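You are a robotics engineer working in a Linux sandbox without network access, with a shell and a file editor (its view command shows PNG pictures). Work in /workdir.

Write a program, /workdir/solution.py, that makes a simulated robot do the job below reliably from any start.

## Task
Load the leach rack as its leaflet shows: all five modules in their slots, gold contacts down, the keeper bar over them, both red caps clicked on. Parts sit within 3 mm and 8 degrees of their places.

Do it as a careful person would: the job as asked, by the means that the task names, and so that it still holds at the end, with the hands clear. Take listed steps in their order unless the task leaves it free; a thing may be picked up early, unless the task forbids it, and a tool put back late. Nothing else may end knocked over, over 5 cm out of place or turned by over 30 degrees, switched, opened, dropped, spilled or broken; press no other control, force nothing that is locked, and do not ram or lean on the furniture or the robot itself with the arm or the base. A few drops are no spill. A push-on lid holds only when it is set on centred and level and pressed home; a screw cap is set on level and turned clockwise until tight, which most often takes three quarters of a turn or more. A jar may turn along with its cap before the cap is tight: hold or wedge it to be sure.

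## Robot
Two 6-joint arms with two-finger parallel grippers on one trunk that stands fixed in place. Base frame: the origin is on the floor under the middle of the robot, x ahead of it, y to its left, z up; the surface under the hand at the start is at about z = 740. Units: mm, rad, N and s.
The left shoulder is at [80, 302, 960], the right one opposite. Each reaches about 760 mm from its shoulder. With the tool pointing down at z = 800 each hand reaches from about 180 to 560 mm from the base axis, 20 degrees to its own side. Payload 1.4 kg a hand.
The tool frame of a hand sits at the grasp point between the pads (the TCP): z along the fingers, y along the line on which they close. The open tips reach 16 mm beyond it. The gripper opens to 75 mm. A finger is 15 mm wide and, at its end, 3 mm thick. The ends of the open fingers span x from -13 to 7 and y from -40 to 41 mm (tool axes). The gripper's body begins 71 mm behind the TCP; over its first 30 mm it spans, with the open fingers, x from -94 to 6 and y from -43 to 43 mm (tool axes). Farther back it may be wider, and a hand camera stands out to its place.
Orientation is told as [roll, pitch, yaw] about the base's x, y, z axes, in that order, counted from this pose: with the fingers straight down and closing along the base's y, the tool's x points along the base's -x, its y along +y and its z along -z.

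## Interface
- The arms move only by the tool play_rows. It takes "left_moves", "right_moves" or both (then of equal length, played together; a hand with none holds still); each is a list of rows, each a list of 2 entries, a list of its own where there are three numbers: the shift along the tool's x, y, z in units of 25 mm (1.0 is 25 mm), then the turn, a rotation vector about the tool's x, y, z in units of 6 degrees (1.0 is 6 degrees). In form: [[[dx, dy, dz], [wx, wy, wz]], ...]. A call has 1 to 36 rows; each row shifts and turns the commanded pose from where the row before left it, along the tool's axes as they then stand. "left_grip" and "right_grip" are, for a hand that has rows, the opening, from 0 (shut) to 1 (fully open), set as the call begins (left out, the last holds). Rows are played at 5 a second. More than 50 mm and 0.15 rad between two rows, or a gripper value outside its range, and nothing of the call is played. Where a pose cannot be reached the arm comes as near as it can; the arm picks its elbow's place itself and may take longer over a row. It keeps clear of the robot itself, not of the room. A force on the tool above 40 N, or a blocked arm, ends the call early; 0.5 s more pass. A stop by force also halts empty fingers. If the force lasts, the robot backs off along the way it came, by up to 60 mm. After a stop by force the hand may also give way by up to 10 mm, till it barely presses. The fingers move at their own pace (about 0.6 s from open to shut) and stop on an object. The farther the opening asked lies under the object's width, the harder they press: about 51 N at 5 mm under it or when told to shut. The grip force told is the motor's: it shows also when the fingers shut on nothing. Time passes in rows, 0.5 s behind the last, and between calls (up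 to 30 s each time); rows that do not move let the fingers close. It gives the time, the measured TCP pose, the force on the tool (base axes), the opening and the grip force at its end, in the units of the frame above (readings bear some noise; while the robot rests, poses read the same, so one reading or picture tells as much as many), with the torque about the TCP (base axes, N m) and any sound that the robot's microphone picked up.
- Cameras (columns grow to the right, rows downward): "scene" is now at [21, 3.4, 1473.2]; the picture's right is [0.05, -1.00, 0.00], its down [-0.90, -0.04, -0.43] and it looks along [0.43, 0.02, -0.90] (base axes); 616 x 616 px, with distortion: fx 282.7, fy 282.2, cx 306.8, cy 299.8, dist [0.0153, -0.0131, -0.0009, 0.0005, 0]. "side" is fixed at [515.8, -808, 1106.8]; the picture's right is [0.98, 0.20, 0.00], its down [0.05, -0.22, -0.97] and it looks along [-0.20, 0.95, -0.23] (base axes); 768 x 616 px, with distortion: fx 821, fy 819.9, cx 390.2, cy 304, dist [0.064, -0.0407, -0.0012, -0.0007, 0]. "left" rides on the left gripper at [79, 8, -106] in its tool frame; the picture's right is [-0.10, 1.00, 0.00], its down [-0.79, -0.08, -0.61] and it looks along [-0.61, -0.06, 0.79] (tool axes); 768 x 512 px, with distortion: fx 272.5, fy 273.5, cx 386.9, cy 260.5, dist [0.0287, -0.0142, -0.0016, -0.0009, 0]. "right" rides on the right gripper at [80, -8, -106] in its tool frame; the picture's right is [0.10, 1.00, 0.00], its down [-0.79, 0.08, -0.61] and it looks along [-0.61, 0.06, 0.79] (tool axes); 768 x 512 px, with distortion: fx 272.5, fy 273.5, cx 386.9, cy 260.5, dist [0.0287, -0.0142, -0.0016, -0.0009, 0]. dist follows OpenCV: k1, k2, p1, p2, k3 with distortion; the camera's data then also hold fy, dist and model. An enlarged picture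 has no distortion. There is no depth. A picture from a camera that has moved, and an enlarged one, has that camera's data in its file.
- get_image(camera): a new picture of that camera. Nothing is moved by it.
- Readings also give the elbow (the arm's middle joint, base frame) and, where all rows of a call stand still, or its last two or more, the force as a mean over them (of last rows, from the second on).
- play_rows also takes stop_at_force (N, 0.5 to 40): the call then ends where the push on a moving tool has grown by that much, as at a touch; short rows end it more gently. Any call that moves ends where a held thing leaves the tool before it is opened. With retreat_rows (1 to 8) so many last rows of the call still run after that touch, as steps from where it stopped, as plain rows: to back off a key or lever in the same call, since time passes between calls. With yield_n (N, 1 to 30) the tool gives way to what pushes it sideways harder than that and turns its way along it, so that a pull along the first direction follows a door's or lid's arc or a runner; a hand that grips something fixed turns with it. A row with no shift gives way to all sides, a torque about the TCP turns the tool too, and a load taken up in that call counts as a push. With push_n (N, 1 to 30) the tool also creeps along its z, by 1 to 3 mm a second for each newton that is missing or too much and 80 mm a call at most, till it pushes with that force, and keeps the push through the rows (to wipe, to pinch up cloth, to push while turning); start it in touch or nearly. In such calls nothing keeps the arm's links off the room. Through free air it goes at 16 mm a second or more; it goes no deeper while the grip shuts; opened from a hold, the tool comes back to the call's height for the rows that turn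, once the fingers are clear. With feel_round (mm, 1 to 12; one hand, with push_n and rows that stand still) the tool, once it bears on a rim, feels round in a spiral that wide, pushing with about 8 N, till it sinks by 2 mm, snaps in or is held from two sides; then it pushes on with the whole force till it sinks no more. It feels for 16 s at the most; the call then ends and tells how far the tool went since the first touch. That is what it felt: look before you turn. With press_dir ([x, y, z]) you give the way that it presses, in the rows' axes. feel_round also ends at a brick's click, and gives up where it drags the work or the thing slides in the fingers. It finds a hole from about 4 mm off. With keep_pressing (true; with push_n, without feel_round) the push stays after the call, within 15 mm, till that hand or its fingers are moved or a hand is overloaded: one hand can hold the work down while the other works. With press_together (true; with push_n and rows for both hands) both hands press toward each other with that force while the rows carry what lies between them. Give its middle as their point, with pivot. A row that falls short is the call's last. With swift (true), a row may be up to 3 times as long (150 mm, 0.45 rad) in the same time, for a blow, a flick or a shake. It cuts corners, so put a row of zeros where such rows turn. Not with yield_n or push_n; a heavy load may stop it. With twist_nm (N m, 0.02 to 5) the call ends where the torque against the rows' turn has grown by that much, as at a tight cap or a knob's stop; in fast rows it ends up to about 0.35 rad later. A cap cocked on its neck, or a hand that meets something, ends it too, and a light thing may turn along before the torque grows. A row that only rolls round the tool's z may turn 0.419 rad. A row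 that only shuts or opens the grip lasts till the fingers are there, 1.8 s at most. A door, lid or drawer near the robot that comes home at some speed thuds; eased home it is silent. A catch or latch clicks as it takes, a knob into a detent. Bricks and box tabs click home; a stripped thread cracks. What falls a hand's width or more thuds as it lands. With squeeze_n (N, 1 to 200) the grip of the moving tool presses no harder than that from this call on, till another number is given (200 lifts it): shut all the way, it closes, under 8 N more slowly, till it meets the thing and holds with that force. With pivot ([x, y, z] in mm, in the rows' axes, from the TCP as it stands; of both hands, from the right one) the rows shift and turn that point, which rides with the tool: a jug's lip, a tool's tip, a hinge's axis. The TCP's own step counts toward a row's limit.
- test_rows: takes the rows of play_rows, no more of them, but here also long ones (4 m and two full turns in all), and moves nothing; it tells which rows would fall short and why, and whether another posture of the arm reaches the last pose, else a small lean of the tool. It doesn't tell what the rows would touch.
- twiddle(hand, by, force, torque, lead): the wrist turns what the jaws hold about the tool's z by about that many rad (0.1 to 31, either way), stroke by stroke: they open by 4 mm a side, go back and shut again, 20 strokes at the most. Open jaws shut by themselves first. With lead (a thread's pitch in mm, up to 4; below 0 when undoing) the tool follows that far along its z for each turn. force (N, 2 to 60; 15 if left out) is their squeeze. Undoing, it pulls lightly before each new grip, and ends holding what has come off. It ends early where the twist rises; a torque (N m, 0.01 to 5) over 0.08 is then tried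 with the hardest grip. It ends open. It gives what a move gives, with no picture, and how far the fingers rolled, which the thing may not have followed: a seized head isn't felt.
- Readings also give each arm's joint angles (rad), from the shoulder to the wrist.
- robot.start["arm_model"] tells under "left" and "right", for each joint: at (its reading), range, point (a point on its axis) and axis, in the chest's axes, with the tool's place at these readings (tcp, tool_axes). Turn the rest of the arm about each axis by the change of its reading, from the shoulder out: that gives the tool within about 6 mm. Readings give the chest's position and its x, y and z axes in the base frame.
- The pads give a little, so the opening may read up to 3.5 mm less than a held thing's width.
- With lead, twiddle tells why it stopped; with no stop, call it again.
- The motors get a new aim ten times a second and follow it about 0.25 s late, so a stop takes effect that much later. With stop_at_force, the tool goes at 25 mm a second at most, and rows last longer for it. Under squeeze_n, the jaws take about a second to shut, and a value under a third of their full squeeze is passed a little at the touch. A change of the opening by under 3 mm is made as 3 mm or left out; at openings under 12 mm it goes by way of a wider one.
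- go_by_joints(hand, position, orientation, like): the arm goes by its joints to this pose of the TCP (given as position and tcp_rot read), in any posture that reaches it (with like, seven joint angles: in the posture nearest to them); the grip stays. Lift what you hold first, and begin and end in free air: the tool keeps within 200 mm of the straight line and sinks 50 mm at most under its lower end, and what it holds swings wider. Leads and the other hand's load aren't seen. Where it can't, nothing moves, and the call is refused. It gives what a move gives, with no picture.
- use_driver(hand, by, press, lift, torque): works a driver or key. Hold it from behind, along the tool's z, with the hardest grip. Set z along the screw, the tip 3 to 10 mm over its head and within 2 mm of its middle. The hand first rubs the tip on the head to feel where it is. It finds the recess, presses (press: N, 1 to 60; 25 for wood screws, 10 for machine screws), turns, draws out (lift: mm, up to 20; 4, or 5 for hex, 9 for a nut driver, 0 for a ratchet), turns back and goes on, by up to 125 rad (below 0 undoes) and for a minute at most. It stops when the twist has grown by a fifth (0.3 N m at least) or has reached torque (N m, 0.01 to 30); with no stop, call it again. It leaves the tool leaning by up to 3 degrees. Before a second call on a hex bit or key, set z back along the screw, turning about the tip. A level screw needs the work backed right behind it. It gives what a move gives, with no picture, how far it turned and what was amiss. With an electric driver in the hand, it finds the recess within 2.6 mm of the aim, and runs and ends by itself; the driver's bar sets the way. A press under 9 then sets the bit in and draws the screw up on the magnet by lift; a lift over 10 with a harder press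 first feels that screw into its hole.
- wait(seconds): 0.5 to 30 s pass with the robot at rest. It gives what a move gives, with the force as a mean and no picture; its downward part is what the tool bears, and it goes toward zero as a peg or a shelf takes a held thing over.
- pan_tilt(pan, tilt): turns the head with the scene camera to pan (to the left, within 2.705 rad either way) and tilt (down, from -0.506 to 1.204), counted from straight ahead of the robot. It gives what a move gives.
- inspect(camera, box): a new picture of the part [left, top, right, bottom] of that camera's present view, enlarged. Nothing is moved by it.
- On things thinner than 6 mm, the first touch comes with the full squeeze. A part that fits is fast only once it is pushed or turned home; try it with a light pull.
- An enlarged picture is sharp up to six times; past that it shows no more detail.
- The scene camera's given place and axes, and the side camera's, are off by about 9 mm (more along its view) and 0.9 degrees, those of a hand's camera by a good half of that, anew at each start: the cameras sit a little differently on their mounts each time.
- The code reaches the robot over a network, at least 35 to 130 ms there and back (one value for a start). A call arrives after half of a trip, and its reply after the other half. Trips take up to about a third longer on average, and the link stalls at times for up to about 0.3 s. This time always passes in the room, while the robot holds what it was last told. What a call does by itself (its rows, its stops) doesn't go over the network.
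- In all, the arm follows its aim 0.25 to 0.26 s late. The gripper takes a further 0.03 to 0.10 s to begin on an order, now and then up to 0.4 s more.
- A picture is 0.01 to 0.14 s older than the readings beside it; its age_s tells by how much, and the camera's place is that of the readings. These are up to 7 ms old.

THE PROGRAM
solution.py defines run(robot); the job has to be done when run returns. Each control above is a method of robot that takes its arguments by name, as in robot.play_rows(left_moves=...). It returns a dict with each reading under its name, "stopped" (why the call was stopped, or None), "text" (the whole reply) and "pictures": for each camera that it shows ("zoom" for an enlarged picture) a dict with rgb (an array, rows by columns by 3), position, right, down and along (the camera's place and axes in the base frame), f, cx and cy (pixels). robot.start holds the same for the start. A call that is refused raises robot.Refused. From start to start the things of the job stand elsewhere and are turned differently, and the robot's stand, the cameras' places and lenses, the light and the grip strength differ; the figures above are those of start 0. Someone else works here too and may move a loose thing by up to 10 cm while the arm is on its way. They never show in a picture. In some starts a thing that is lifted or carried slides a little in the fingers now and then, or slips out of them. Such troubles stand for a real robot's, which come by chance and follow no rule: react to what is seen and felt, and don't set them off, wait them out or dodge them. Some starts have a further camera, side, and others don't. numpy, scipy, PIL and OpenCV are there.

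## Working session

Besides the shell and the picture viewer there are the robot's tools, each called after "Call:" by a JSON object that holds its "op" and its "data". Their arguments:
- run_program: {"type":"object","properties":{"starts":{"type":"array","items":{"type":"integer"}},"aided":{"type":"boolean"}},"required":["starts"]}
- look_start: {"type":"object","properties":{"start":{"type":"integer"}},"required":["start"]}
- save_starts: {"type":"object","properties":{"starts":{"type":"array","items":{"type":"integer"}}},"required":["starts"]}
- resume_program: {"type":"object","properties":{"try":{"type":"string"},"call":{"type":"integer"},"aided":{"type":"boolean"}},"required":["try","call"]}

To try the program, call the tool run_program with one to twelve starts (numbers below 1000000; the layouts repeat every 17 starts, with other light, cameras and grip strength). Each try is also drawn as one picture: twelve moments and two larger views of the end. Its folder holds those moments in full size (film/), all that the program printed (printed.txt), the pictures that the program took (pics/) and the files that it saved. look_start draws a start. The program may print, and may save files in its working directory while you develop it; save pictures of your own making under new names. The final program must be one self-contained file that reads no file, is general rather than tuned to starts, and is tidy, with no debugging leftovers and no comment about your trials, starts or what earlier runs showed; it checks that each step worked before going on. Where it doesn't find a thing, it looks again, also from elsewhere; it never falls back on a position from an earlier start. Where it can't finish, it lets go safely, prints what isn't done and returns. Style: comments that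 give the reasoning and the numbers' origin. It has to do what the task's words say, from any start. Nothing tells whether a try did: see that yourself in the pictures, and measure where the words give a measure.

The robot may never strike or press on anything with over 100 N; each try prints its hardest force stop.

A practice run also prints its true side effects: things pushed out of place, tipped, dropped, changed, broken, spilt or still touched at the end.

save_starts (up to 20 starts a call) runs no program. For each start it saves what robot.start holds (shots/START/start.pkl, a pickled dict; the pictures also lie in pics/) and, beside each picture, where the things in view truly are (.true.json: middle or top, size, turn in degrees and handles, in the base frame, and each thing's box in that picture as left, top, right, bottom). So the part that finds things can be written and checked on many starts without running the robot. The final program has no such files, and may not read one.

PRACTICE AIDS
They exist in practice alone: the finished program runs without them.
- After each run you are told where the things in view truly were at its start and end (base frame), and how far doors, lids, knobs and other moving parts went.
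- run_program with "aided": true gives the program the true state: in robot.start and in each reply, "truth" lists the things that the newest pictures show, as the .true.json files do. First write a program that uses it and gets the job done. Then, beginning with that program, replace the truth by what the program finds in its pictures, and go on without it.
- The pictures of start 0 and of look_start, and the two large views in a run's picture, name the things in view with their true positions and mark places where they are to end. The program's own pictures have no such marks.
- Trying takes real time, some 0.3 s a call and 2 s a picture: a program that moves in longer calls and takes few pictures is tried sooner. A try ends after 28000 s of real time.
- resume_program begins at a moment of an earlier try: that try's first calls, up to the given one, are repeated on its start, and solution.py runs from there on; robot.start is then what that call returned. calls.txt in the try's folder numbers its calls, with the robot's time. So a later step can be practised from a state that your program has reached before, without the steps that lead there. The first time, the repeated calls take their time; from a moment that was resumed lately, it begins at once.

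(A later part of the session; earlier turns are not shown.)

```bash
cd /workdir && ls && wc -l src/*.py final.py solution.py && cat final.sh mk.sh
```

```text
a1.py
a2.py
a3.py
a4.py
a5.py
a6.py
a7.py
a8.py
caps.pkl
ck.py
core.py
dv.py
dv2.py
e1.py
e2.py
e3.py
e4.py
e5.py
e6.py
e7.py
e8.py
e9.py
e_lim.py
e_mv.py
e_nudge.py
e_scrub.py
e_sp.py
ed.py
explib.py
final.py
final.sh
final_030.py
fing.pkl
id.npy
idp.npy
ims.pkl
kin.py
lay.py
mk.sh
mont.py
o.txt
o1.txt
o2.txt
pics
reach.py
runs
sf.py
shots
solution.py
solution_dev029.py
src
src_018
src_021
src_028
src_029
st.py
start0
t1.py
t10.py
t11.py
t12.py
t13.py
t14.py
t15.py
t16.py
t17.py
t18.py
t19.py
t2.py
t20.py
t21.py
t22.py
t23.py
t24.py
t25.py
t26.py
t27.py
t28.py
t29.py
t3.py
t30.py
t31.py
t32.py
t33.py
t34.py
t35.py
t36.py
t37.py
t4.py
t5.py
t6.py
t7.py
t8.py
t9.py
ta.py
unused.py
v
v1.py
v2.py
v3.py
    91 src/a_base.py
   275 src/b2_shape.py
   141 src/b_view.py
   254 src/c_arm.py
   751 src/d_job.py
    52 src/z_dev.py
  1494 final.py
  1564 solution.py
  4622 total
cd /workdir; cat src/a_base.py src/b_view.py src/b2_shape.py src/c_arm.py src/d_job.py | grep -v "say(" > final.py; python -c "import final"
cd /workdir; cat src/a_base.py src/b_view.py src/b2_shape.py src/c_arm.py src/d_job.py > core.py; cat core.py $1 src/z_dev.py > solution.py; python -c "import solution"
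```

```bash
cd /workdir && cat src/d_job.py
```

```text
# ---------------------------------------------------------------- finding things

def blobs(shape, view, z):
    """Level poses at height z for each whole patch of the shape's tint that has about its length."""
    image = view.tinted(shape.tint)
    scale = view.scale(view.on_plane(view.size / 2, z))[0]
    poses = []
    for threshold, thinnest in shape.patches:
        mask = cv2.morphologyEx((image > threshold).astype(np.uint8), cv2.MORPH_CLOSE, disc(4 * scale))
        mask = cv2.morphologyEx(mask, cv2.MORPH_OPEN, disc(thinnest * scale))
        for contour in cv2.findContours(mask, cv2.RETR_LIST, cv2.CHAIN_APPROX_NONE)[0]:
            if len(contour) < shape.size[0] * scale or not view.inside(contour[:, 0], 0).all():
                continue
            ground = view.on_plane(contour[:, 0], z + shape.corners[:, 2].mean())
            middle, (length, width), angle = cv2.minAreaRect(ground[:, :2].astype(np.float32))
            if width > length:
                length, width, angle = width, length, angle + 90
            # Seen at a slant, a thing's height adds to both its length and its width.
            extra = 1.3 * shape.size[2] + 6
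            if 0.7 * shape.size[0] < length < shape.size[0] + extra and width < shape.size[1] + extra:
                if all(np.hypot(*(pose[:2, 3] - middle)) > 3 for pose in poses):
                    poses.append(level([*middle, z], angle * DEG))
    return poses


def disc(width):
    return cv2.getStructuringElement(cv2.MORPH_ELLIPSE, (int(width) | 1,) * 2)


def settle(shape, pose, view, others, span, doubt):
    """Search within span mm of the pose, coarsely and then finely, and fit the best place."""
    start = pose
    while True:
        step = max(span / 8, 0.8)
        turn = step / shape.size[0] * 2
        turns = {} if shape.round else {"yaw": (min(4 * turn, 0.25), min(turn, 0.06))}
        start = search(shape, start, view, others, grid(x=(span, step), y=(span, step), **turns), step)
        if step < 1.6:
            return Fit(shape, pose, doubt, [view], others, start)
        span = 2.5 * step


def best_of(fits):
    return max(fits, key=lambda fit: sum(fit.share))


def has_its_colour(shape, pose, view, others):
    """Whether the thing's tint shows just inside its outline; chips and labels may hide most of it."""
    points = 0.85 * shape.outline(view, pose, others)[0] + 0.15 * shape.corners.mean(0)
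    return np.percentile(sample(view.tinted(shape.tint), view.pixels(apply(pose, points))), 75) > shape.patches[0][0]


def end_face(view, middle, axis):
    """Of a cap's end with this middle and axis: whether it has the dark hole, and how uneven it looks."""
    first = unit(np.cross(axis, view.eye - middle) + 1e-6)
    angles = np.arange(32)[:, None] * np.pi / 16
    ring = np.cos(angles) * first + np.sin(angles) * np.cross(axis, first)
    soft = cv2.GaussianBlur(view.rgb, (0, 0), 0.7)
    hole, face = (np.vstack([sample(soft, view.pixels(middle + radius * ring)) for radius in radii])
                  for radii in ([1.8], [4.4, 5.2, 6]))      # the hole's radius is 3 mm, the face's 7
    colour = np.median(face, 0)
    return np.median(hole[:, 0]) < 0.8 * colour[0], np.abs(face - colour).mean() / max(colour[0], 1)


def cap_fits(pose, view, others):
    """A cap near this pose, fitted as standing and as lying on its side."""
    doubt = spread([4, 4, 1.5], [0.5, 0.5, 20])
    return (Fit(CAP, pose, doubt, [view], others),
            best_of(Fit(CAP_ON_SIDE, pose @ level([0, 0, 0], turn * DEG), doubt, [view], others)
                    for turn in range(-90, 90, 30)))


def cap_attitude(pose, view, others):
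    """How a cap lies, from a close view: its shape, its pose, and the share of its outline found.

    Seen along its axis from half above, a lying cap has a standing one's outline. But its ends are
    smooth, to about 2 %, while its fluted side is uneven by 5 % and more.
    """
    standing, lying = cap_fits(pose, view, others)
    hole_up, top = end_face(view, apply(standing.pose, 2 * CAP_MIDDLE), Z)
    middle, axis = apply(lying.pose, CAP_MIDDLE), lying.pose[:3, 0]
    facing = unit(view.eye - middle) @ axis
    hole, end = end_face(view, middle + 8 * np.sign(facing) * axis, axis)
    end_seen = abs(facing) > 0.4
    say('     attitude', np.round([standing.share[0], top, hole_up, lying.share[0], end, hole, facing], 2))
    if standing.share[0] - 6 * top > lying.share[0] - 6 * min(end, 0.1) + 0.3 * (hole and end_seen):
        return CAP_HOLE_UP if hole_up else CAP, standing.pose, standing.share[0]
    flipped = end_seen and hole == (facing > 0)
    return CAP_ON_SIDE, lying.pose @ level([0, 0, 0], np.pi * flipped), lying.share[0]


# ---------------------------------------------------------------- the job

# The leaflet's steps in their order, as poses in the rack's frame. Within a step the far seat,
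# which is the hardest to reach, gets the first choice of the parts.
SEATS = ([(LONG, level([x, 0, 0], 90 * DEG)) for x in LONG_SLOTS[::-1]]
         + [(SHORT, level([x, 0, 0], 90 * DEG)) for x in SHORT_SLOTS[::-1]]
         + [(BAR, level([0, 0, SHOULDER_Z], 0))]
         + [(CAP, level([side * POST_X, 0, SHOULDER_Z + 8], 0)) for side in (1, -1)])
MODULES = len(LONG_SLOTS + SHORT_SLOTS)

# How each thing is handled: the width gripped, the opening to let it go, how far it sinks from
# first touch, and its grips, the best first. A grip is the height of the fingertips over the
# thing's origin, the pads' distance from its middle, and the opening with which they come down.
Handling = collections.namedtuple("Handling", "width free sink grips")
HANDLING = {LONG: Handling(3, 13, SOCKET_Z, [(16, 0, 28), (16, 22, 28), (16, 44, 28), (16, 0, 15)]),
            SHORT: Handling(3, 13, SOCKET_Z, [(16, 0, 28), (16, 16, 28), (16, 0, 15)]),
            BAR: Handling(12, 28, PIN_TIP_Z - SHOULDER_Z, [(12, 0, 38), (12, 14, 38), (17, 0, 26)]),
            CAP: Handling(15.6, 28, PIN_TIP_Z - SHOULDER_Z - 8,
                          [(5, 0, 36), (5, 0, 27), (9.5, 0, 36), (9.5, 0, 27)]),
            CAP_ON_SIDE: Handling(15.6, 32, 0, [(3.5, 0, 36), (3.5, 0, 27)]),
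            CAP_HOLE_UP: Handling(15.6, 32, 0, [(3.5, 0, 36), (3.5, 0, 27)]),
            RACK: Handling(12, 36, 0, [(18, POST_X, 36), (22, POST_X, 28)])}
# At -12 degrees a push on the fingertips hardly loads the wrist. Past -50 the hand camera, and
# past 35 the fingers' backs, come down to the height of the fingertips.
LEANS = (-12, -22, -32, 0, 15, -42, -50, 35)
# In the tool frame: the middle of the fingers' ends, and that of the part of the pads that grips.
TIP, PAD = np.array([0.5, 0, 15.5]), np.array([-3, 0, 3.5])
Plan = collections.namedtuple("Plan", "cost arm pose seat grasp opening")
NO_PLAN = Plan(np.inf, *[None] * 5)
STANDING = spread([4, 4, 0.01], [0.01, 0.01, 2])    # the doubt about a rack that can only have slid


def grasp_of(tip, lean, offset):
    """The tool in a part's frame, its camera toward -x, with the lowest corner of the fingers at height tip."""
    turn = pointing_down(0, lean)
    return frame([-offset - turn[0] @ PAD, 0, tip + 6.5 * abs(np.sin(lean)) - turn[2] @ TIP], turn)


def turned(shape, pose):
    """The poses in which the part looks the same."""
    return [pose @ level([0, 0, 0], 2 * np.pi * k / shape.ways) for k in range(shape.ways)]


def between_pads(held):
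    """The held pose after the pads have laid the part's y axis along their own."""
    across = held[:3, 1] * np.sign(held[1, 1])
    turn = rot(np.cross(across, Y)) @ held[:3, :3]
    middle = apply(held, Z * 15) * [1, 0, 1]
    return frame(middle - turn @ Z * 15, turn)


def ends_off(shape, place, pose):
    """How far the two ends of a part at this pose lie from those of its place, in the place's axes."""
    ends = np.outer([-1, 1], X) * (0 if shape.round else shape.size[0] / 2)
    return apply(inverse(place) @ pose, ends) - ends


def holds(arm, shape):
    """Whether the shut fingers have the part between them; the pads give by about 1 mm."""
    return HANDLING[shape].width / 2 - 0.5 < arm.opening < HANDLING[shape].width + 2


def cheapest(plans):
    return min(plans, key=lambda plan: plan.cost, default=NO_PLAN)


class Job:
    def __init__(self, robot):
        link = Link(robot)
        self.sounds = link.sounds
        self.arms = [Arm(link, side) for side in ("left", "right")]
        self.head = Head(link)
        self.rack = self.board = None
        self.loose = []         # (shape, pose) of the parts that lie about
        self.seated = []        # (shape, pose in the rack's frame)
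        self.holders = []       # (shape, pose) of the blocks in which the modules stood
        self.failed = []        # tool poses of grips that came to nothing
        self.vacant = []        # (name, pose) where a close look did not show the part after all
        self.drawn = 0          # how far the rack has been drawn toward the robot

    # ------------------------------------------------------------ getting to know the place

    @property
    def travel_height(self):
        """A module hangs 33 mm under the TCP, and the bar's handle stands 59 mm over the plate."""
        return (PLATE_Z if self.rack is None else self.rack[2, 3]) + 108

    def park(self, arm):
        """Beside the board and well over the things there, out of the scene camera's way."""
        goal = frame([290, arm.sign * 440, 960], pointing_down(arm.sign * 20 * DEG, 0))
        if apart(arm.pose, goal) > 30:
            arm.follow(arm.crossing(arm.angles(goal), self.travel_height + 20))
        arm.get_in_step()

    def search_rack(self, middle, doubt):
        """The rack's pose by the scene camera, from pictures round this point."""
        for x, y in itertools.product((0, -130, 130), (0, 200, -200)):
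            view = self.head.picture(square(middle + [x, y, 0], 220))
            for pose in blobs(RACK, view, middle[2]):
                close = self.head.picture(square(pose[:3, 3], 110))
                fit = best_of(settle(RACK, way, close, self.surroundings(way)[1:1 + len(self.seated)], 10, doubt)
                              for way in (pose, pose @ level([0, 0, 0], 90 * DEG)))
                if fit.share[0] > 0.7:
                    return max(turned(RACK, fit.pose), key=lambda pose: pose[0, 0])
        raise Trouble("the rack is not to be seen")

    def viewpoint(self, arm, point, yaws, leans, distance):
        """The first of these tool poses in reach from which the hand camera has a free view of the point."""
        for yaw, lean in itertools.product(yaws, leans):
            turn = pointing_down(arm.sign * yaw * DEG, lean * DEG)
            # The view is free from the picture's top down to the fingertips, 33 degrees off the tool's z.
            goal = frame(point - turn @ (arm.mount[:3, 3] + distance * (rot(-Y * 19 * DEG) @ Z)), turn)
            goal[2, 3] = max(goal[2, 3], self.rack[2, 3] + 90)
            if self.strain(arm, goal, FULL_OPENING, []) < np.inf:
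                return goal
        return None

    def calibrate(self, ahead):
        """Find the joints' offsets, the cameras' true poses and the rack's, from looks at the rack."""
        for arm in self.arms:
            self.park(arm)
        self.head.error = np.eye(4)
        self.head.turn_to(ahead)
        by_head = self.search_rack(ahead, spread(15, 2))
        # The scene camera errs most along its view, so the table's height is the better guess there.
        spot = self.head.lens.on_plane(self.head.lens.pixels(by_head[:3, 3]), PLATE_Z)[0]
        self.rack = guess = level(spot, yaw_of(by_head))
        sights = []
        for arm in self.arms:
            self.sight_rack(arm, guess, sights)
            self.park(arm)

        def misfit(x):
            moved = nudged(self.head.lens.pose, x) @ inverse(self.head.lens.pose) @ by_head
            return np.r_[gap(self.rack, moved) / spread([0.2, 0.2, 0.7], [0.3, 0.3, 0.1]),
                         x / spread([10, 10, 20], 1)]

        self.head.error = nudged(np.eye(4), least_squares(misfit, np.zeros(6)).x)
        view = self.head.picture(square(self.rack[:3, 3], 105))
        fit = settle(RACK, self.rack, view, [], 10, STANDING)
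        if fit.share[0] < 0.6 or np.hypot(*gap(self.rack, fit.pose)[:2]) > 3:
            raise Trouble("the rack was moved while the hand cameras measured it")
        board = self.rack @ frame(-Z * 8)
        view = self.head.picture(square(board[:3, 3], 330))
        doubt = spread([50, 50, 0.1], [0.01, 0.01, 10])
        self.board = best_of(settle(BOARD, board @ frame([x, y, 0]), view, [], 24, doubt)
                             for x, y in itertools.product((-40, 0, 40), repeat=2)).pose

    def sight_rack(self, arm, guess, sights):
        """Look at the rack from postures like those of the work, and adjust after each look."""
        views, before = [], len(sights)
        for yaw, leans, distance in ((0, (-5, -20, -35), 270), (-45, (0, -15, -30, -40), 240),
                                     (-90, (-10, -25, -40), 230), (-75, (-35, -45), 200),
                                     (-20, (-35, -45), 200), (30, (-15, -30, -40), 230)):
            goal = self.viewpoint(arm, self.rack[:3, 3], [yaw], leans, distance)
            if goal is None:
                continue
            arm.approach(goal, height=self.travel_height + 20, opening=FULL_OPENING)
            view = arm.picture()
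            views.append(view)
            if len(views) == 1:
                arm.mount = find_mount(arm.side, views)
                view.pose = arm.pose @ arm.mount
            for rise in (0, -20, 20):
                fit = settle(RACK, shifted(self.rack, Z * rise), view, [], 45, spread(20, 5))
                fit = Fit(RACK, fit.pose, spread(20, 5), [view], reaches=(6, 3, 3, 1.5, 0.8, 0.8))
                if fit.share[0] > 0.8:
                    sights.append((arm, arm.motors, inverse(view.pose) @ fit.pose))
                    self.adjust(guess, sights)
                    break
        if len(sights) - before < 2:
            raise Trouble(f"the {arm.side} hand's camera does not make out the rack")
        arm.mount = find_mount(arm.side, views)
        self.adjust(guess, sights)

    def adjust(self, guess, sights):
        """Set the joints' offsets and the rack's pose so that all sights of it agree."""
        middles = {arm: arm.angles(frame([400, arm.sign * 150, 820], pointing_down(0, 0))) for arm in self.arms}

        def unpack(x):
            return dict(zip(self.arms, (x[:6], x[6:12]))), level(guess[:3, 3] + x[12:15], yaw_of(guess) + x[15])

        def misfit(x):
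            offsets, rack = unpack(x)
            off = [gap(rack, arm.chain.pose(q + offsets[arm]) @ arm.mount @ seen) for arm, q, seen in sights]
            # The offsets may turn the tool by degrees, but they shift it by some millimetres only.
            shifts = [gap(arm.chain.pose(q), arm.chain.pose(q + offsets[arm]))[:3] for arm, q in middles.items()]
            return np.r_[np.ravel(off / spread(0.7, 0.2)), np.ravel(shifts) / 5,
< truncated lines 281-466 >
...iews, others, alone.pose)
            if rise and shape.name == CAP.name:     # lower down, the hand's shadow lies on it
                kind, place, share = cap_attitude(fit.pose, views[0], others)
                if share > 0.6 and (kind is not shape or not kind.round and place[:3, 0] @ pose[:3, 0] < 0.9):
                    say('   lies otherwise', kind.ways, kind is CAP, place[:3, 3].round(), round(yaw_of(place) / DEG))
                    self.failed.pop()
                    self.loose.append((kind, place))
                    return None
            pose = fit.pose
            off = gap(pose @ frame(plan.grasp[:3, 3]), arm.pose @ frame(rotation=plan.grasp[:3, :3].T))
            say('   take', len(_Rec.log), rise, dg(off), np.round(alone.share + fit.share, 2), dg(gap(plan.pose, pose)))
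            if max(alone.share[0], fit.share[-1]) < 0.3:
                self.vacant.append((shape.name, plan.pose))
                raise Trouble(f"the {shape.name} is not where it was")
            if not rise and np.all(np.abs(off[:3]) < [2.5, 2, 1.5]):
                break
        arm.grip(0)
        if not holds(arm, shape):
            arm.grip(plan.opening)
            raise Trouble(f"the fingers missed the {shape.name}")
        self.failed.pop()
        return inverse(arm.pose) @ pose

    def release(self, arm, shape):
        """Take the push off, open the fingers and draw them straight up."""
        arm.wanted = arm.motors
        arm.play([arm.wanted - arm.lags()] * 2)
        arm.grip(HANDLING[shape].free)
        arm.slide(Z * 40)

    def set_down(self, arm, shape, goal):
        """Let go of the held part with the tool at the goal; if it lands on something, try again first."""
        for _ in range(3):
            with contextlib.suppress(Trouble):
                arm.approach(shifted(goal, Z * 15), height=self.travel_height)
                arm.slide(-Z * 15, step=5)
            if apart(arm.pose, goal) < 8:
                break
        self.release(arm, shape)

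    def measure(self, arm, shape, held):
        """The rack's pose in this arm's reckoning, the part's in the tool frame, and whether both cameras saw it."""
        if not holds(arm, shape):
            raise Trouble(f"the {shape.name} has slipped out of the fingers")
        part = arm.pose @ between_pads(held)
        near = arm.picture(np.vstack([apply(self.rack, RACK.corners), apply(part, shape.corners)]))
        far = self.head.picture(square(self.rack[:3, 3] + Z * 30, 105))
        far.hiding = near.hiding
        hidden = self.surroundings()[1:] + [(shape, part)]
        by_hand = settle(RACK, self.rack, near, hidden, 6, spread([4, 4, 1.5], [0.5, 0.5, 2]))
        by_head = settle(RACK, self.rack, far, hidden, 6, STANDING)
        # The arm may hide the plate from the scene camera, and the modules may hide it from a low hand.
        if by_hand.share[0] < 0.5 and by_head.share[0] < 0.7:
            raise Trouble("the rack is not where it was")
        self.rack = by_head.pose if by_head.share[0] >= 0.7 else self.rack
        rack = by_hand.pose if by_hand.share[0] >= 0.5 else self.rack
        far.pose = rack @ inverse(self.rack) @ far.pose
        hidden = self.surroundings(rack)
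        # The pads fix the part sideways; in their plane it may have slid or turned. The hand camera
        # sees a module edge on, so there the scene camera leads the search. It tells the distance of a
        # cap poorly, so that is sought only up and down, the way its weight and the pin push it.
        doubt = spread([0.8, 0.3, 2] if shape is CAP else [3, 0.3, 2], [0.4, 2, 0.4])
        fit = Fit(shape, part, doubt, [near, far], hidden)
        for step, enough in ((1, 1.8), (2.5, 1.0)):
            if sum(fit.share) < enough:
                spans = {} if shape is CAP else {"x": (10 * step, step), "pitch": (8 * step * DEG, 2 * step * DEG)}
                steps = grid(z=(8 * step, step), **spans)
                start = search(shape, part, far if shape in HOLDERS else near, hidden, steps, step)
                slid = Fit(shape, start, doubt, [near, far], hidden)
                if sum(slid.share) > sum(fit.share) + 0.15:
                    fit = slid
                    say('     slid', step)
        say('   measure', len(_Rec.log), np.round(by_hand.share + by_head.share, 2), dg(gap(self.rack, rack)), np.round(fit.share, 2), dg(gap(part, fit.pose)))
        return rack, inverse(arm.pose) @ fit.pose, min(fit.share) > 0.5

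    def lower(self, shape, plan, held):
        """Bring the held part over its seat, by sight, and let it down into it.

        The arm comes to rest a good millimetre off, anew each time, and a seat takes about as much.
        """
        arm, sink, rack, snaps = plan.arm, HANDLING[shape].sink, self.rack, self.sounds["snap"]
        known = held        # what one camera alone tells is not built upon, lest its errors add up
        aim = np.zeros(2)
        for attempt in range(30):
            rise = sink + (4 if attempt else 20)
            hover = plan.seat @ frame([*aim, rise])
            arm.approach(rack @ hover @ inverse(held), height=None if attempt else self.travel_height)
            rack, held, sure = self.measure(arm, shape, known)
            known = held if sure else known
            off = ends_off(shape, rack @ hover, arm.pose @ held)
            say('  hover', off.ravel().round(1))
            if not attempt or np.any(np.abs(off) > np.array([1, 0.9, 3]) + min(0.06 * attempt, 0.7)):
                continue
            arm.slide(-Z * (rise + 2), step=7)
            if self.sounds["snap"] > snaps:
                return
            rack, held, _ = self.measure(arm, shape, known)
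            off = ends_off(shape, rack @ plan.seat, arm.pose @ held)
            say('  down', dg(gap(rack @ plan.seat, arm.pose @ held)), arm.reply[arm.side + '_contact_force'])
            # A part that has missed stays up by its whole sink, at one end at least, or goes down beside.
            if np.all(np.abs(off) < [5, 2.5, max(6, sink - 6)]):
                if shape is not CAP and off[:, 2].max() > 3:
                    arm.press(12)       # it rubs on one side, and the soft arm pushes with only 5 N
                    say('  pressed', dg(gap(rack @ plan.seat, arm.pose @ held)))
                if shape is not CAP or self.click(arm, snaps):
                    return
            # It slides off on the side to which it erred, so the next aim goes a little to the other.
            miss = off[:, :2].mean(0)
            aim = np.clip(aim - 0.6 * miss / max(np.linalg.norm(miss), 1), -2, 2)
        raise Trouble(f"the {shape.name} does not go into its place")

    def click(self, arm, snaps):
        """Press the held cap down by steps till it snaps, and tell if it did; more could pry it off again."""
        for force in (7, 10, 13, 16, 20):
            if self.sounds["snap"] > snaps:
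                break
            arm.press(force)
            say('  press', force, arm.reply[arm.side + '_contact_force'], self.sounds["snap"])
        return self.sounds["snap"] > snaps

    def seat(self, shape, plan, held):
        """Lower the held part into its seat; after a failure, stand back, look at the rack anew and try again."""
        for tries_left in (2, 1, 0):
            try:
                return self.lower(shape, plan, held)
            except Trouble as trouble:
                if not tries_left or not holds(plan.arm, shape):
                    raise
                print(f"Trying again: {trouble}.")
                say('TROUBLE in lower', len(_Rec.log), trouble)
                self.take_stock()

    def load(self, shape, plan):
        """Take a loose part to its seat, or else put it back."""
        arm = plan.arm
        held = self.take(shape, plan)
        if held is None:
            return
        origin = arm.pose
        try:
            if shape is CAP and apart(self.rack @ plan.seat, plan.pose) < 4:
                self.click(arm, self.sounds["snap"])      # it sits on its post already
            else:
                self.seat(shape, plan, held)
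        except Trouble:
            if holds(arm, shape):
                self.failed.append(origin)
                self.set_down(arm, shape, origin)
            raise
        self.release(arm, shape)

    def move_cap(self):
        """Turn a fallen cap a quarter toward standing; if it can't be turned or seated from there, bring it nearer."""
        shape, pose = next(pair for pair in self.loose if pair[0].name == CAP.name)
        things = self.surroundings(without=pose)
        spots = [self.board @ frame([x, y, 0]) for x in (-90, -30, 30) for y in range(-210, 211, 60)]
        spots = [spot for spot in spots if all(clearance(CAP, spot, *thing) > 25 for thing in things)]
        spots.sort(key=lambda spot: np.linalg.norm(spot[:2, 3] - [360, np.sign(pose[1, 3]) * 150]))
        yaws = [0] if shape.round else range(0, 360, 30)
        seats = [inverse(self.rack) @ spot @ level([0, 0, 0], yaw * DEG) for spot in spots[:2] for yaw in yaws]
        # The leans allow 70 degrees. It then stands on its rim, and falls the rest when let go.
        tipped = [inverse(self.rack) @ spot @ level(Z * 9.5, yaw * DEG) @ frame(rotation=rot(-Y * 70 * DEG))
                  @ frame(-CAP_MIDDLE) for spot in spots[:3] for yaw in range(0, 360, 45)]

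        def with_next_step(plan):
            goals = [SEATS[len(self.seated)][1]] if shape is CAP else tipped
            later = self.plan(shape, self.rack @ plan.seat, goals, self.rack)
            return plan._replace(cost=plan.cost + min(later.cost, 99))

        plan = NO_PLAN if shape is CAP else self.plan(shape, pose, tipped, self.rack)
        if plan.arm is None:
            plans = (self.plan(shape, pose, [seat], self.rack) for seat in seats)
            plan = cheapest(with_next_step(plan) for plan in plans if plan.arm)
        if plan.arm is None:
            raise Trouble("a cap lies out of reach")
        held = self.take(shape, plan)
        if held is not None:
            self.set_down(plan.arm, shape, self.rack @ plan.seat @ inverse(held))

    def place_rack(self, seats, choices):
        """Draw the rack nearer by its post, or slide it back, as little from its place as these seats allow."""
        def moved(drawn):
            return shifted(self.rack, X * (self.drawn - drawn))

        def hardest(drawn):
            if drawn != self.drawn and any(clearance(RACK, moved(way), *thing) < 3
                                           for way in np.linspace(self.drawn, drawn, 4)[1:]
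                                           for thing in self.loose + self.holders):
                return np.inf
            return max(min(self.choose(shape, seat, moved(drawn)).cost, 99) for shape, seat in seats)

        costs = {}
        for drawn in choices:
            costs[drawn] = hardest(drawn)
            if costs[drawn] < 3.4:      # about the cost of a 40 degree lean with the elbow still well bent
                break
        drawn = min(costs, key=costs.get)
        say('place_rack', costs)
        if abs(drawn - self.drawn) < 6 or costs[drawn] == np.inf:
            return
        things = self.surroundings()
        plan = cheapest(Plan(cost + self.strain(arm, self.rack @ grasp, opening, things)
                             + self.strain(arm, moved(drawn) @ grasp, opening, []),
                             arm, self.rack, np.eye(4), grasp, opening)
                        for cost, arm, grasp, opening in self.grips(RACK))
        if plan.cost == np.inf:
            raise Trouble("the rack's post is out of reach")
        arm = plan.arm
        self.take(RACK, plan)
        start, shift = arm.pose[:3, 3], X * (self.drawn - drawn)
        try:
            # The soft joints give by 10 to 30 mm before the rack follows, so the rest is asked for again.
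            for _ in range(4):
                rest = (start + shift - arm.pose[:3, 3]) * [1, 1, 0]
                if np.linalg.norm(rest) < 3:
                    break
                arm.slide(rest, step=6)
        finally:
            shift = (arm.pose[:3, 3] - start) * [1, 1, 0]
            self.rack, self.drawn = shifted(self.rack, shift), self.drawn - shift[0]
            self.release(arm, RACK)
        self.take_stock()
        say('rack now', self.rack[:3, 3], yaw_of(self.rack) / DEG, self.drawn)

    # ------------------------------------------------------------ the whole

    def next_step(self):
        """Do what the first empty seat needs."""
        done = len(self.seated)
        shape, seat = SEATS[done]
        if not self.knows([shape]):
            self.survey([kind for kind, _ in SEATS[done:]])
        if not self.knows([shape]):
            self.vacant = []        # perhaps it was the close look that erred
            raise Trouble(f"no {shape.name} is to be seen")
        if done == 0:
            self.place_rack([SEATS[0], SEATS[len(LONG_SLOTS)]], (0, 35, 60, 75))
        elif done == MODULES and self.drawn > 41:
            # Bar and caps are within reach at 35 mm, which leaves the rack inside the 5 cm allowed.
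            self.place_rack([SEATS[MODULES]], (35,))
        plan = self.choose(shape, seat, self.rack)
        if plan.arm:
            self.load(shape, plan)
        elif shape is CAP:
            self.move_cap()
        else:
            raise Trouble(f"no {shape.name} is within reach")

    def work(self):
        for tries_left, y in zip((3, 2, 1, 0), (0, 0, 300, -300)):
            try:
                self.calibrate(np.array([470, y, PLATE_Z]))
                break
            except Trouble as trouble:
                say('TROUBLE', len(_Rec.log), trouble)
                if not tries_left:
                    raise
                print(f"Trying again: {trouble}.")
        say(self.rack[:3, 3], round(yaw_of(self.rack) / DEG, 1), [a.offsets.round(3) for a in self.arms])
        setbacks = 0
        for _ in range(4 * len(SEATS)):
            try:
                self.take_stock()
                if len(self.seated) == len(SEATS):
                    return
                self.next_step()
            except Trouble as trouble:
                say('TROUBLE', len(_Rec.log), trouble)
                setbacks, self.loose = setbacks + 1, []
                if setbacks > 8:
                    raise
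                print(f"Trying again: {trouble}.")
        raise Trouble("the steps do not get on")


def run(robot):
    job = Job(robot)
    try:
        job.work()
        print("The rack is loaded: five modules, the keeper bar and both caps.")
    except (Trouble, robot.Refused) as trouble:
        missing = collections.Counter(shape.name for shape, _ in SEATS[len(job.seated):])
        print(f"Not finished: {trouble}. Not in place:", ", ".join(f"{n} x {name}" for name, n in missing.items()))
        for arm in job.arms:
            with contextlib.suppress(Trouble, robot.Refused):
                job.park(arm)
```

```bash
cd /workdir && sed -n 278,470p src/d_job.py
```

```text
            # The offsets may turn the tool by degrees, but they shift it by some millimetres only.
            shifts = [gap(arm.chain.pose(q), arm.chain.pose(q + offsets[arm]))[:3] for arm, q in middles.items()]
            return np.r_[np.ravel(off / spread(0.7, 0.2)), np.ravel(shifts) / 5,
                         x[:12] / 0.06, x[12:] / [15, 15, 10, 0.02]]

        offsets, self.rack = unpack(least_squares(misfit, np.zeros(16), x_scale="jac").x)
        for arm in self.arms:
            arm.offsets = offsets[arm]

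    def floor(self, point):
        """The height of what a thing at this place would stand on."""
        for shape, pose in ((RACK, self.rack), (BOARD, self.board)):
            if np.all(np.abs(apply(inverse(pose), point)[:2]) < shape.size[:2] / 2):
                return pose[2, 3]
        return self.board[2, 3] - 8

    def surroundings(self, rack=None, without=None):
        """All that is known to stand about, as (shape, pose): first the rack, then what it holds."""
        rack = self.rack if rack is None else rack
        things = [(RACK, rack)] + [(shape, rack @ seat) for shape, seat in self.seated]
        return things + [(shape, pose) for shape, pose in self.loose if pose is not without] + self.holders

    def spot_parts(self, view):
        """What looks like a loose part in this view, as (share of its outline found, shape, pose)."""
        fixed = self.surroundings()[:1 + len(self.seated)]
        for shape in (BAR, CAP, LONG, SHORT):
            for pose in blobs(shape, view, self.board[2, 3]):
                floor = self.floor(pose[:3, 3])
                if shape in HOLDERS and floor >= self.rack[2, 3]:
                    continue        # a module that stands on the rack is a seated one
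                pose[:3, 3] = view.on_plane(view.pixels(pose[:3, 3]), floor)[0]
                others = fixed + ([(HOLDERS[shape], pose)] if shape in HOLDERS else [])
                doubt = spread([8, 8, 0.7], [5, 5, 8] if shape is BAR else [0.5, 0.5, 8])
                fit = settle(shape, pose, view, others, 8, doubt)
                if shape is BAR and fit.share[0] < 0.7:     # across the board's 8 mm edge it lies aslant
                    fit = best_of([fit] + [settle(shape, pose @ frame(rotation=rot(X * roll * DEG)),
                                                  view, others, 8, doubt) for roll in (-7, 7)])
                # How a cap lies is told from near by; here any attitude will do.
                share = (best_of(cap_fits(fit.pose, view, others)) if shape is CAP else fit).share[0]
                whole = view.inside(view.pixels(apply(fit.pose, shape.corners))).all()
                # The leaflet stands behind the board, and its drawings match up to 3/4 of an outline.
                behind = apply(inverse(self.board), pose[:3, 3])[0] > BOARD.size[0] / 2
                if whole and share > (0.82 if behind or shape is CAP else 0.55):
                    yield share, shape, fit.pose

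    def sift(self, finds, wanted):
        """The best finds for the parts wanted; the long ones first, as a piece of the bar may pass for a module."""
        kept, seated = [], self.surroundings()[1:1 + len(self.seated)]
        for _, shape, pose in sorted(finds, key=lambda find: (-find[1].size[0], -find[0])):
            needed = sum(kind is shape for kind, _ in kept) < wanted.count(shape)
            refuted = any(name == shape.name and apart(pose, place) < 10 for name, place in self.vacant)
            if needed and not refuted and all(apart(pose, place) > 14 and clearance(shape, pose, kind, place) > 0
                                              for kind, place in kept + seated):
                kept.append((shape, pose))
        return kept

    def views_of_table(self):
        """Pictures of the board, then of the table round it, then the same places from the hands."""
        near = [(0, -180), (0, 180), (0, 0)]
        far = list(itertools.product((-110, 110), (-90, 90, -270, 270)))
        between = list(itertools.product((-110, 110), (0, -180, 180)))     # so that one picture has the whole bar
        for x, y in near + far + between:
            yield self.head.picture(square(apply(self.board, [x, y, 0]), 150))
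        for x, y in sorted(far, key=lambda tile: (tile[1] > 0, tile[0], tile[1])):
            arm, other = self.arms if y > 0 else self.arms[::-1]
            point = apply(self.board, [x, y, 0])
            goal = self.viewpoint(arm, point, (0, -45, -90), (-5, -20, -35), 260)
            if goal is not None:
                self.park(other)
                arm.approach(goal, height=self.travel_height + 20, opening=FULL_OPENING)
                yield arm.picture()

    def survey(self, wanted):
        """Look over the whole board, and go on looking while fewer parts are known than wanted lists."""
        self.loose, finds = [], []
        for number, view in enumerate(self.views_of_table()):
            finds += self.spot_parts(view)
            self.loose = self.sift(finds, wanted)
            if number >= 2 and self.knows(wanted):
                break
        for shape, pose in self.loose:
            if shape in HOLDERS and all(apart(pose, known) > 20 for _, known in self.holders):
                self.holders.append((HOLDERS[shape], pose))
        say('survey', number, [(shape.name, pose[:3, 3].round()) for shape, pose in self.loose])
        for arm in self.arms:
            self.park(arm)

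    def knows(self, wanted):
        have = collections.Counter(shape.name for shape, _ in self.loose)
        return not collections.Counter(shape.name for shape in wanted) - have

    def take_stock(self):
        """With the hands out of the way, see where the rack stands and how many seats are filled."""
        for arm in self.arms:
            self.park(arm)
        view = self.head.picture(square(self.rack[:3, 3] + Z * 20, 105))
        fit = settle(RACK, self.rack, view, self.surroundings()[1:], 10, STANDING)
        if fit.share[0] > 0.6:
            self.rack = fit.pose
        else:       # someone has given it a new place
            self.rack, self.drawn = self.search_rack(self.rack[:3, 3], STANDING * 3), 0
            view = self.head.picture(square(self.rack[:3, 3] + Z * 20, 105))
        expected = SEATS[:len(self.seated) + 1]
        self.seated = []
        for number, (shape, seat) in enumerate(expected):
            others = [(RACK, self.rack)] + [(kind, self.rack @ at) for kind, at in expected if at is not seat]
            doubt = {CAP: spread([0.3, 0.3, 3], 0.5), BAR: spread([0.7, 0.7, 3], 0.5)}.get(
                shape, spread([3, 0.5, 3], [1, 3, 0.5]))
            fit = Fit(shape, self.rack @ seat, doubt, [view], others)
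            rise = ends_off(shape, self.rack @ seat, fit.pose)[:, 2].max()
            if seat is expected[-1][1]: say('  check', len(_Rec.log), shape.name, rise.round(1), np.round(fit.share, 2))
            if fit.share[0] < 0.4 or not has_its_colour(shape, fit.pose, view, others):
                break
            # A cap that has not clicked stands 1.8 mm high; the picture alone must be sure of less.
            unheard = shape is CAP and self.sounds["snap"] - self.sounds["pop"] < number - MODULES
            if rise > (0.7 if unheard else 5 if shape is BAR else 3):
                self.loose = [(shape, fit.pose)] + [pair for pair in self.loose if pair[0].name != shape.name]
                break
            self.seated.append((shape, seat))

    # ------------------------------------------------------------ choosing hand and grip

    def strain(self, arm, goal, opening, things):
        """How hard a tool pose is on reach, joint limits and elbow room; infinite where it won't do."""
        q, error = arm.chain.solve(shifted(goal, Z * 45), arm.chain.zero)
        margin = np.minimum(q - arm.chain.low, arm.chain.high - q)
        if error > 0.1 or margin.min() < 0.12:
            return np.inf
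        hand = gripper(opening)
        room = min([clearance(hand, goal, STAND, np.eye(4)) - 12]
                   + [clearance(hand, goal, shape, pose) for shape, pose in things
                      if apart(pose, goal) < 130 + shape.size[:2].max() / 2])
        if room < 1:
            return np.inf
        outside = self.board is not None and clearance(hand, goal, MARGINS, self.board) < 0
        return (0.5 / margin[2]) ** 2 + (0.15 / np.delete(margin, 2).min()) ** 2 + (3 / room) ** 2 + 5 * outside

    def grips(self, shape):
        """All ways to grip the thing, as (cost, arm, grasp, opening)."""
        sides = (0, 90, 180, 270) if shape is CAP_ON_SIDE else (0,)
        for (rank, (tip, offset, opening)), lean, side, arm in itertools.product(
                enumerate(HANDLING[shape].grips), LEANS, sides, self.arms):
            grasp = level([0, 0, 0], side * DEG) @ grasp_of(tip, lean * DEG, offset)
            yield ((lean + 12) / 22) ** 2 + 0.3 * rank, arm, grasp, opening

    def plan(self, shape, pose, seats, rack):
        """The easiest way to take the part from its pose to one of the seats, given in the frame of that rack."""
        ground = [(BOARD, self.board), (TABLE, self.board)]
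        at_start = self.surroundings(without=pose) + ground
        at_seat = self.surroundings(rack, without=pose) + ground

        def doubts(goal):
            """A grip like one that has failed is tried again only when others have, too."""
            return 2 * sum(np.all(np.abs(gap(goal, other)) < spread(15, 6)) for other in self.failed)

        best = NO_PLAN
        for cost, arm, grasp, opening in self.grips(shape):
            if cost > best.cost:
                continue
            taking, start = min(((self.strain(arm, way @ grasp, opening, at_start) + doubts(way @ grasp), way)
                                 for way in turned(shape, pose)), key=lambda pair: pair[0])
            if cost + taking < best.cost:
                putting, end = min(((self.strain(arm, rack @ way @ grasp, HANDLING[shape].free, at_seat), way)
                                    for seat in seats for way in turned(shape, seat)), key=lambda pair: pair[0])
                best = cheapest([best, Plan(cost + taking + putting, arm, start, end, grasp, opening)])
        return best

    def choose(self, shape, seat, rack):
        """The easiest plan for any of the loose parts that belong in this seat."""
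        return cheapest(self.plan(shape, pose, [seat], rack) for kind, pose in self.loose if kind is shape)

    # ------------------------------------------------------------ taking and seating a part

    def take(self, shape, plan):
        """Grip the part and give its pose in the tool frame; None for a cap that lies otherwise than thought."""
        arm, pose, views = plan.arm, plan.pose, []
        say(shape.name, arm.side, round(plan.cost, 2), pose[:3, 3].round(), 'lean', round(np.arcsin(plan.grasp[0, 2]) / DEG), plan.grasp[:3, 3].round(1), plan.opening, 'yaws', round(yaw_of(plan.pose) / DEG), round(yaw_of(plan.seat) / DEG), shape.ways)
        self.loose = [pair for pair in self.loose if apart(pair[1], pose) > 1]
        others = [thing for thing in self.surroundings() if thing[0] is not RACK or shape is not RACK]
        self.failed.append(pose @ plan.grasp)
        doubt = {BAR: spread([4, 6, 4], 5), CAP_ON_SIDE: spread([4, 6, 1.5], [0.5, 0.5, 15])}.get(
            shape, spread([4, 6, 1.5], [1, 0.3, 4]))
        for rise in (60, 0, 0, 0, 0, 0):
            arm.approach(shifted(pose @ plan.grasp, Z * rise), 30 if rise else 38,
                         self.travel_height if rise else None, plan.opening)
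            views[1:] = [arm.picture(np.vstack([square(corner, 15) for corner in apply(pose, shape.corners)]))]
            alone = settle(shape, pose, views[-1], others, 12 if rise else 5, doubt)
            # The first look and the latest lie apart, so together they tell the distance.
            fit = Fit(shape, plan.pose, doubt, views, others, alone.pose)
            if rise and shape.name == CAP.name:     # lower down, the hand's shadow lies on it
                kind, place, share = cap_attitude(fit.pose, views[0], others)
                if share > 0.6 and (kind is not shape or not kind.round and place[:3, 0] @ pose[:3, 0] < 0.9):
                    say('   lies otherwise', kind.ways, kind is CAP, place[:3, 3].round(), round(yaw_of(place) / DEG))
```

```bash
cd /workdir && cat t36.py && cat src/a_base.py && cat ed.py
```

```text
# dry run of the planning on made-up layouts
import sys,pickle,time,os,numpy as np
from final import *
st=pickle.load(open('shots/0/start.pkl','rb'))
class R: start=st
class Dry(Job):
    def take_stock(s): pass
    def survey(s,w): pass
    def release(s,*a): pass
    def take(s,shape,plan):
        s.loose=[p for p in s.loose if apart(p[1],plan.pose)>1]
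        plan.arm.motors=plan.arm.angles(plan.pose@plan.grasp)
        s.out.append('%s%s%d/%.0f'%(shape.name[0].upper(),plan.arm.side[0],round(np.arcsin(plan.grasp[0,2])/DEG),plan.cost))
        s.held=inverse(plan.grasp);return s.held
    def load(s,shape,plan): s.take(shape,plan);s.seated.append(SEATS[len(s.seated)])
    def set_down(s,arm,shape,goal): s.loose.append((CAP,goal@s.held))
def layout(x,y,rng):
    J=Dry(R);J.out=[];J.rack=level([x,y,756],0);J.board=level([x-30,y,748],0)
    for a in J.arms:
        def slide(shift,a=a,**k): a.motors=a.chain.solve(shifted(a.pose,shift),a.motors)[0]
        a.slide=slide
    for sh,o in [(LONG,(-30,135)),(LONG,(-30,180)),(LONG,(-30,225)),(SHORT,(10,-130)),(SHORT,(10,-175))]:
        p=level([x+o[0],y+o[1],748],0);J.loose.append((sh,p));J.holders.append((HOLDERS[sh],p))
    for sh in (BAR,CAP,CAP):
        while True:
            o=rng.uniform([-185,-240],[125,150]);p=level([x+o[0],y+o[1],748],rng.uniform(-3,3));p[2,3]=min(748,J.floor(p[:3,3]))
            if sh is BAR and rng.random()<.4: p=level([x,y-232,748],0)
            if p[0,3]>230 and all(clearance(sh,p,*t)>12 for t in J.surroundings()): break
        J.loose.append((sh,p))
    return J
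k=int(sys.argv[1])
for i,(x,y) in enumerate([(x,y) for x in map(int,sys.argv[2].split(',')) for y in(-180,-130,-80,-30,20,70,120)]):
    if i%2!=k: continue
    J=layout(x,y,np.random.default_rng(1000*x+y+int(os.environ.get('SEED',0))));desc=' '.join('%d,%d/%d'%(*(p[:2,3]-[x,y]),yaw_of(p)/DEG) for s,p in J.loose[5:]);t0=time.time()
    try:
        for _ in range(14):
            if len(J.seated)==8: break
            J.next_step()
        r='ok' if len(J.seated)==8 else 'LOOP'
    except Trouble as t: r='FAIL '+str(t)
    print(x,y,desc,'|',' '.join(J.out),'| drawn %d'%J.drawn,r,'%.0fs'%(time.time()-t0),flush=True)
"""Load the leach rack in the leaflet's order: three long modules, two short ones, the keeper bar, two caps.

The arms' readings are off by millimetres and degrees, and a slot leaves about one millimetre, so
all is done by sight. Models of the parts are fitted to the edges in the pictures. Looks at the
rack first tie arms and cameras together. Then each part is found by its colour, measured from
near by, gripped, held over its seat until the cameras agree that it is in line, and let down.
After each step the scene camera counts what sits in the rack, and the first empty seat is next.

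Lengths are in mm and angles in rad, unless they are multiplied by DEG.
"""
import collections
import contextlib
import functools
import itertools
import re

import cv2
import numpy as np
from scipy.optimize import least_squares
from scipy.spatial import ConvexHull
from scipy.spatial.transform import Rotation

DEG = np.pi / 180
X, Y, Z = np.eye(3)


class Trouble(Exception):
    """A step that cannot be finished; the text says what is amiss."""


# ---------------------------------------------------------------- poses (4 x 4, mm)

def rot(vector):
    return cv2.Rodrigues(np.asarray(vector, float))[0]


def rotvec(matrix):
    return Rotation.from_matrix(matrix).as_rotvec()


def frame(position=(0, 0, 0), rotation=None):
    pose = np.eye(4)
    pose[:3, 3] = position
    if rotation is not None:
        pose[:3, :3] = rotation
    return pose


def level(position, yaw):
    return frame(position, rot(Z * yaw))


def inverse(pose):
    return frame(-pose[:3, :3].T @ pose[:3, 3], pose[:3, :3].T)


def apply(pose, points):
    return np.asarray(points, float) @ pose[:3, :3].T + pose[:3, 3]


def shifted(pose, shift):
    return frame(shift) @ pose


def nudged(pose, step):
    """The pose after a shift step[:3] and a turn step[3:] in its own axes."""
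    return pose @ frame(step[:3], rot(step[3:]))


def gap(a, b):
    """The step that takes pose a to pose b."""
    step = inverse(a) @ b
    return np.r_[step[:3, 3], rotvec(step[:3, :3])]


def apart(a, b):
    return np.linalg.norm(a[:3, 3] - b[:3, 3])


def yaw_of(pose):
    return np.arctan2(pose[1, 0], pose[0, 0])


def unit(vectors):
    return vectors / np.linalg.norm(vectors, axis=-1, keepdims=True)


def pointing_down(yaw, lean):
    """Tool axes; a lean below zero tips the wrist toward the hand camera's side."""
    return rot(Z * yaw) @ np.diag([-1.0, 1.0, -1.0]) @ rot(Y * lean)

def sub(f,a,b):
    f='src/'+f;s=open(f).read(); assert s.count(a)==1,(f,a,s.count(a)); open(f,'w').write(s.replace(a,b))
```

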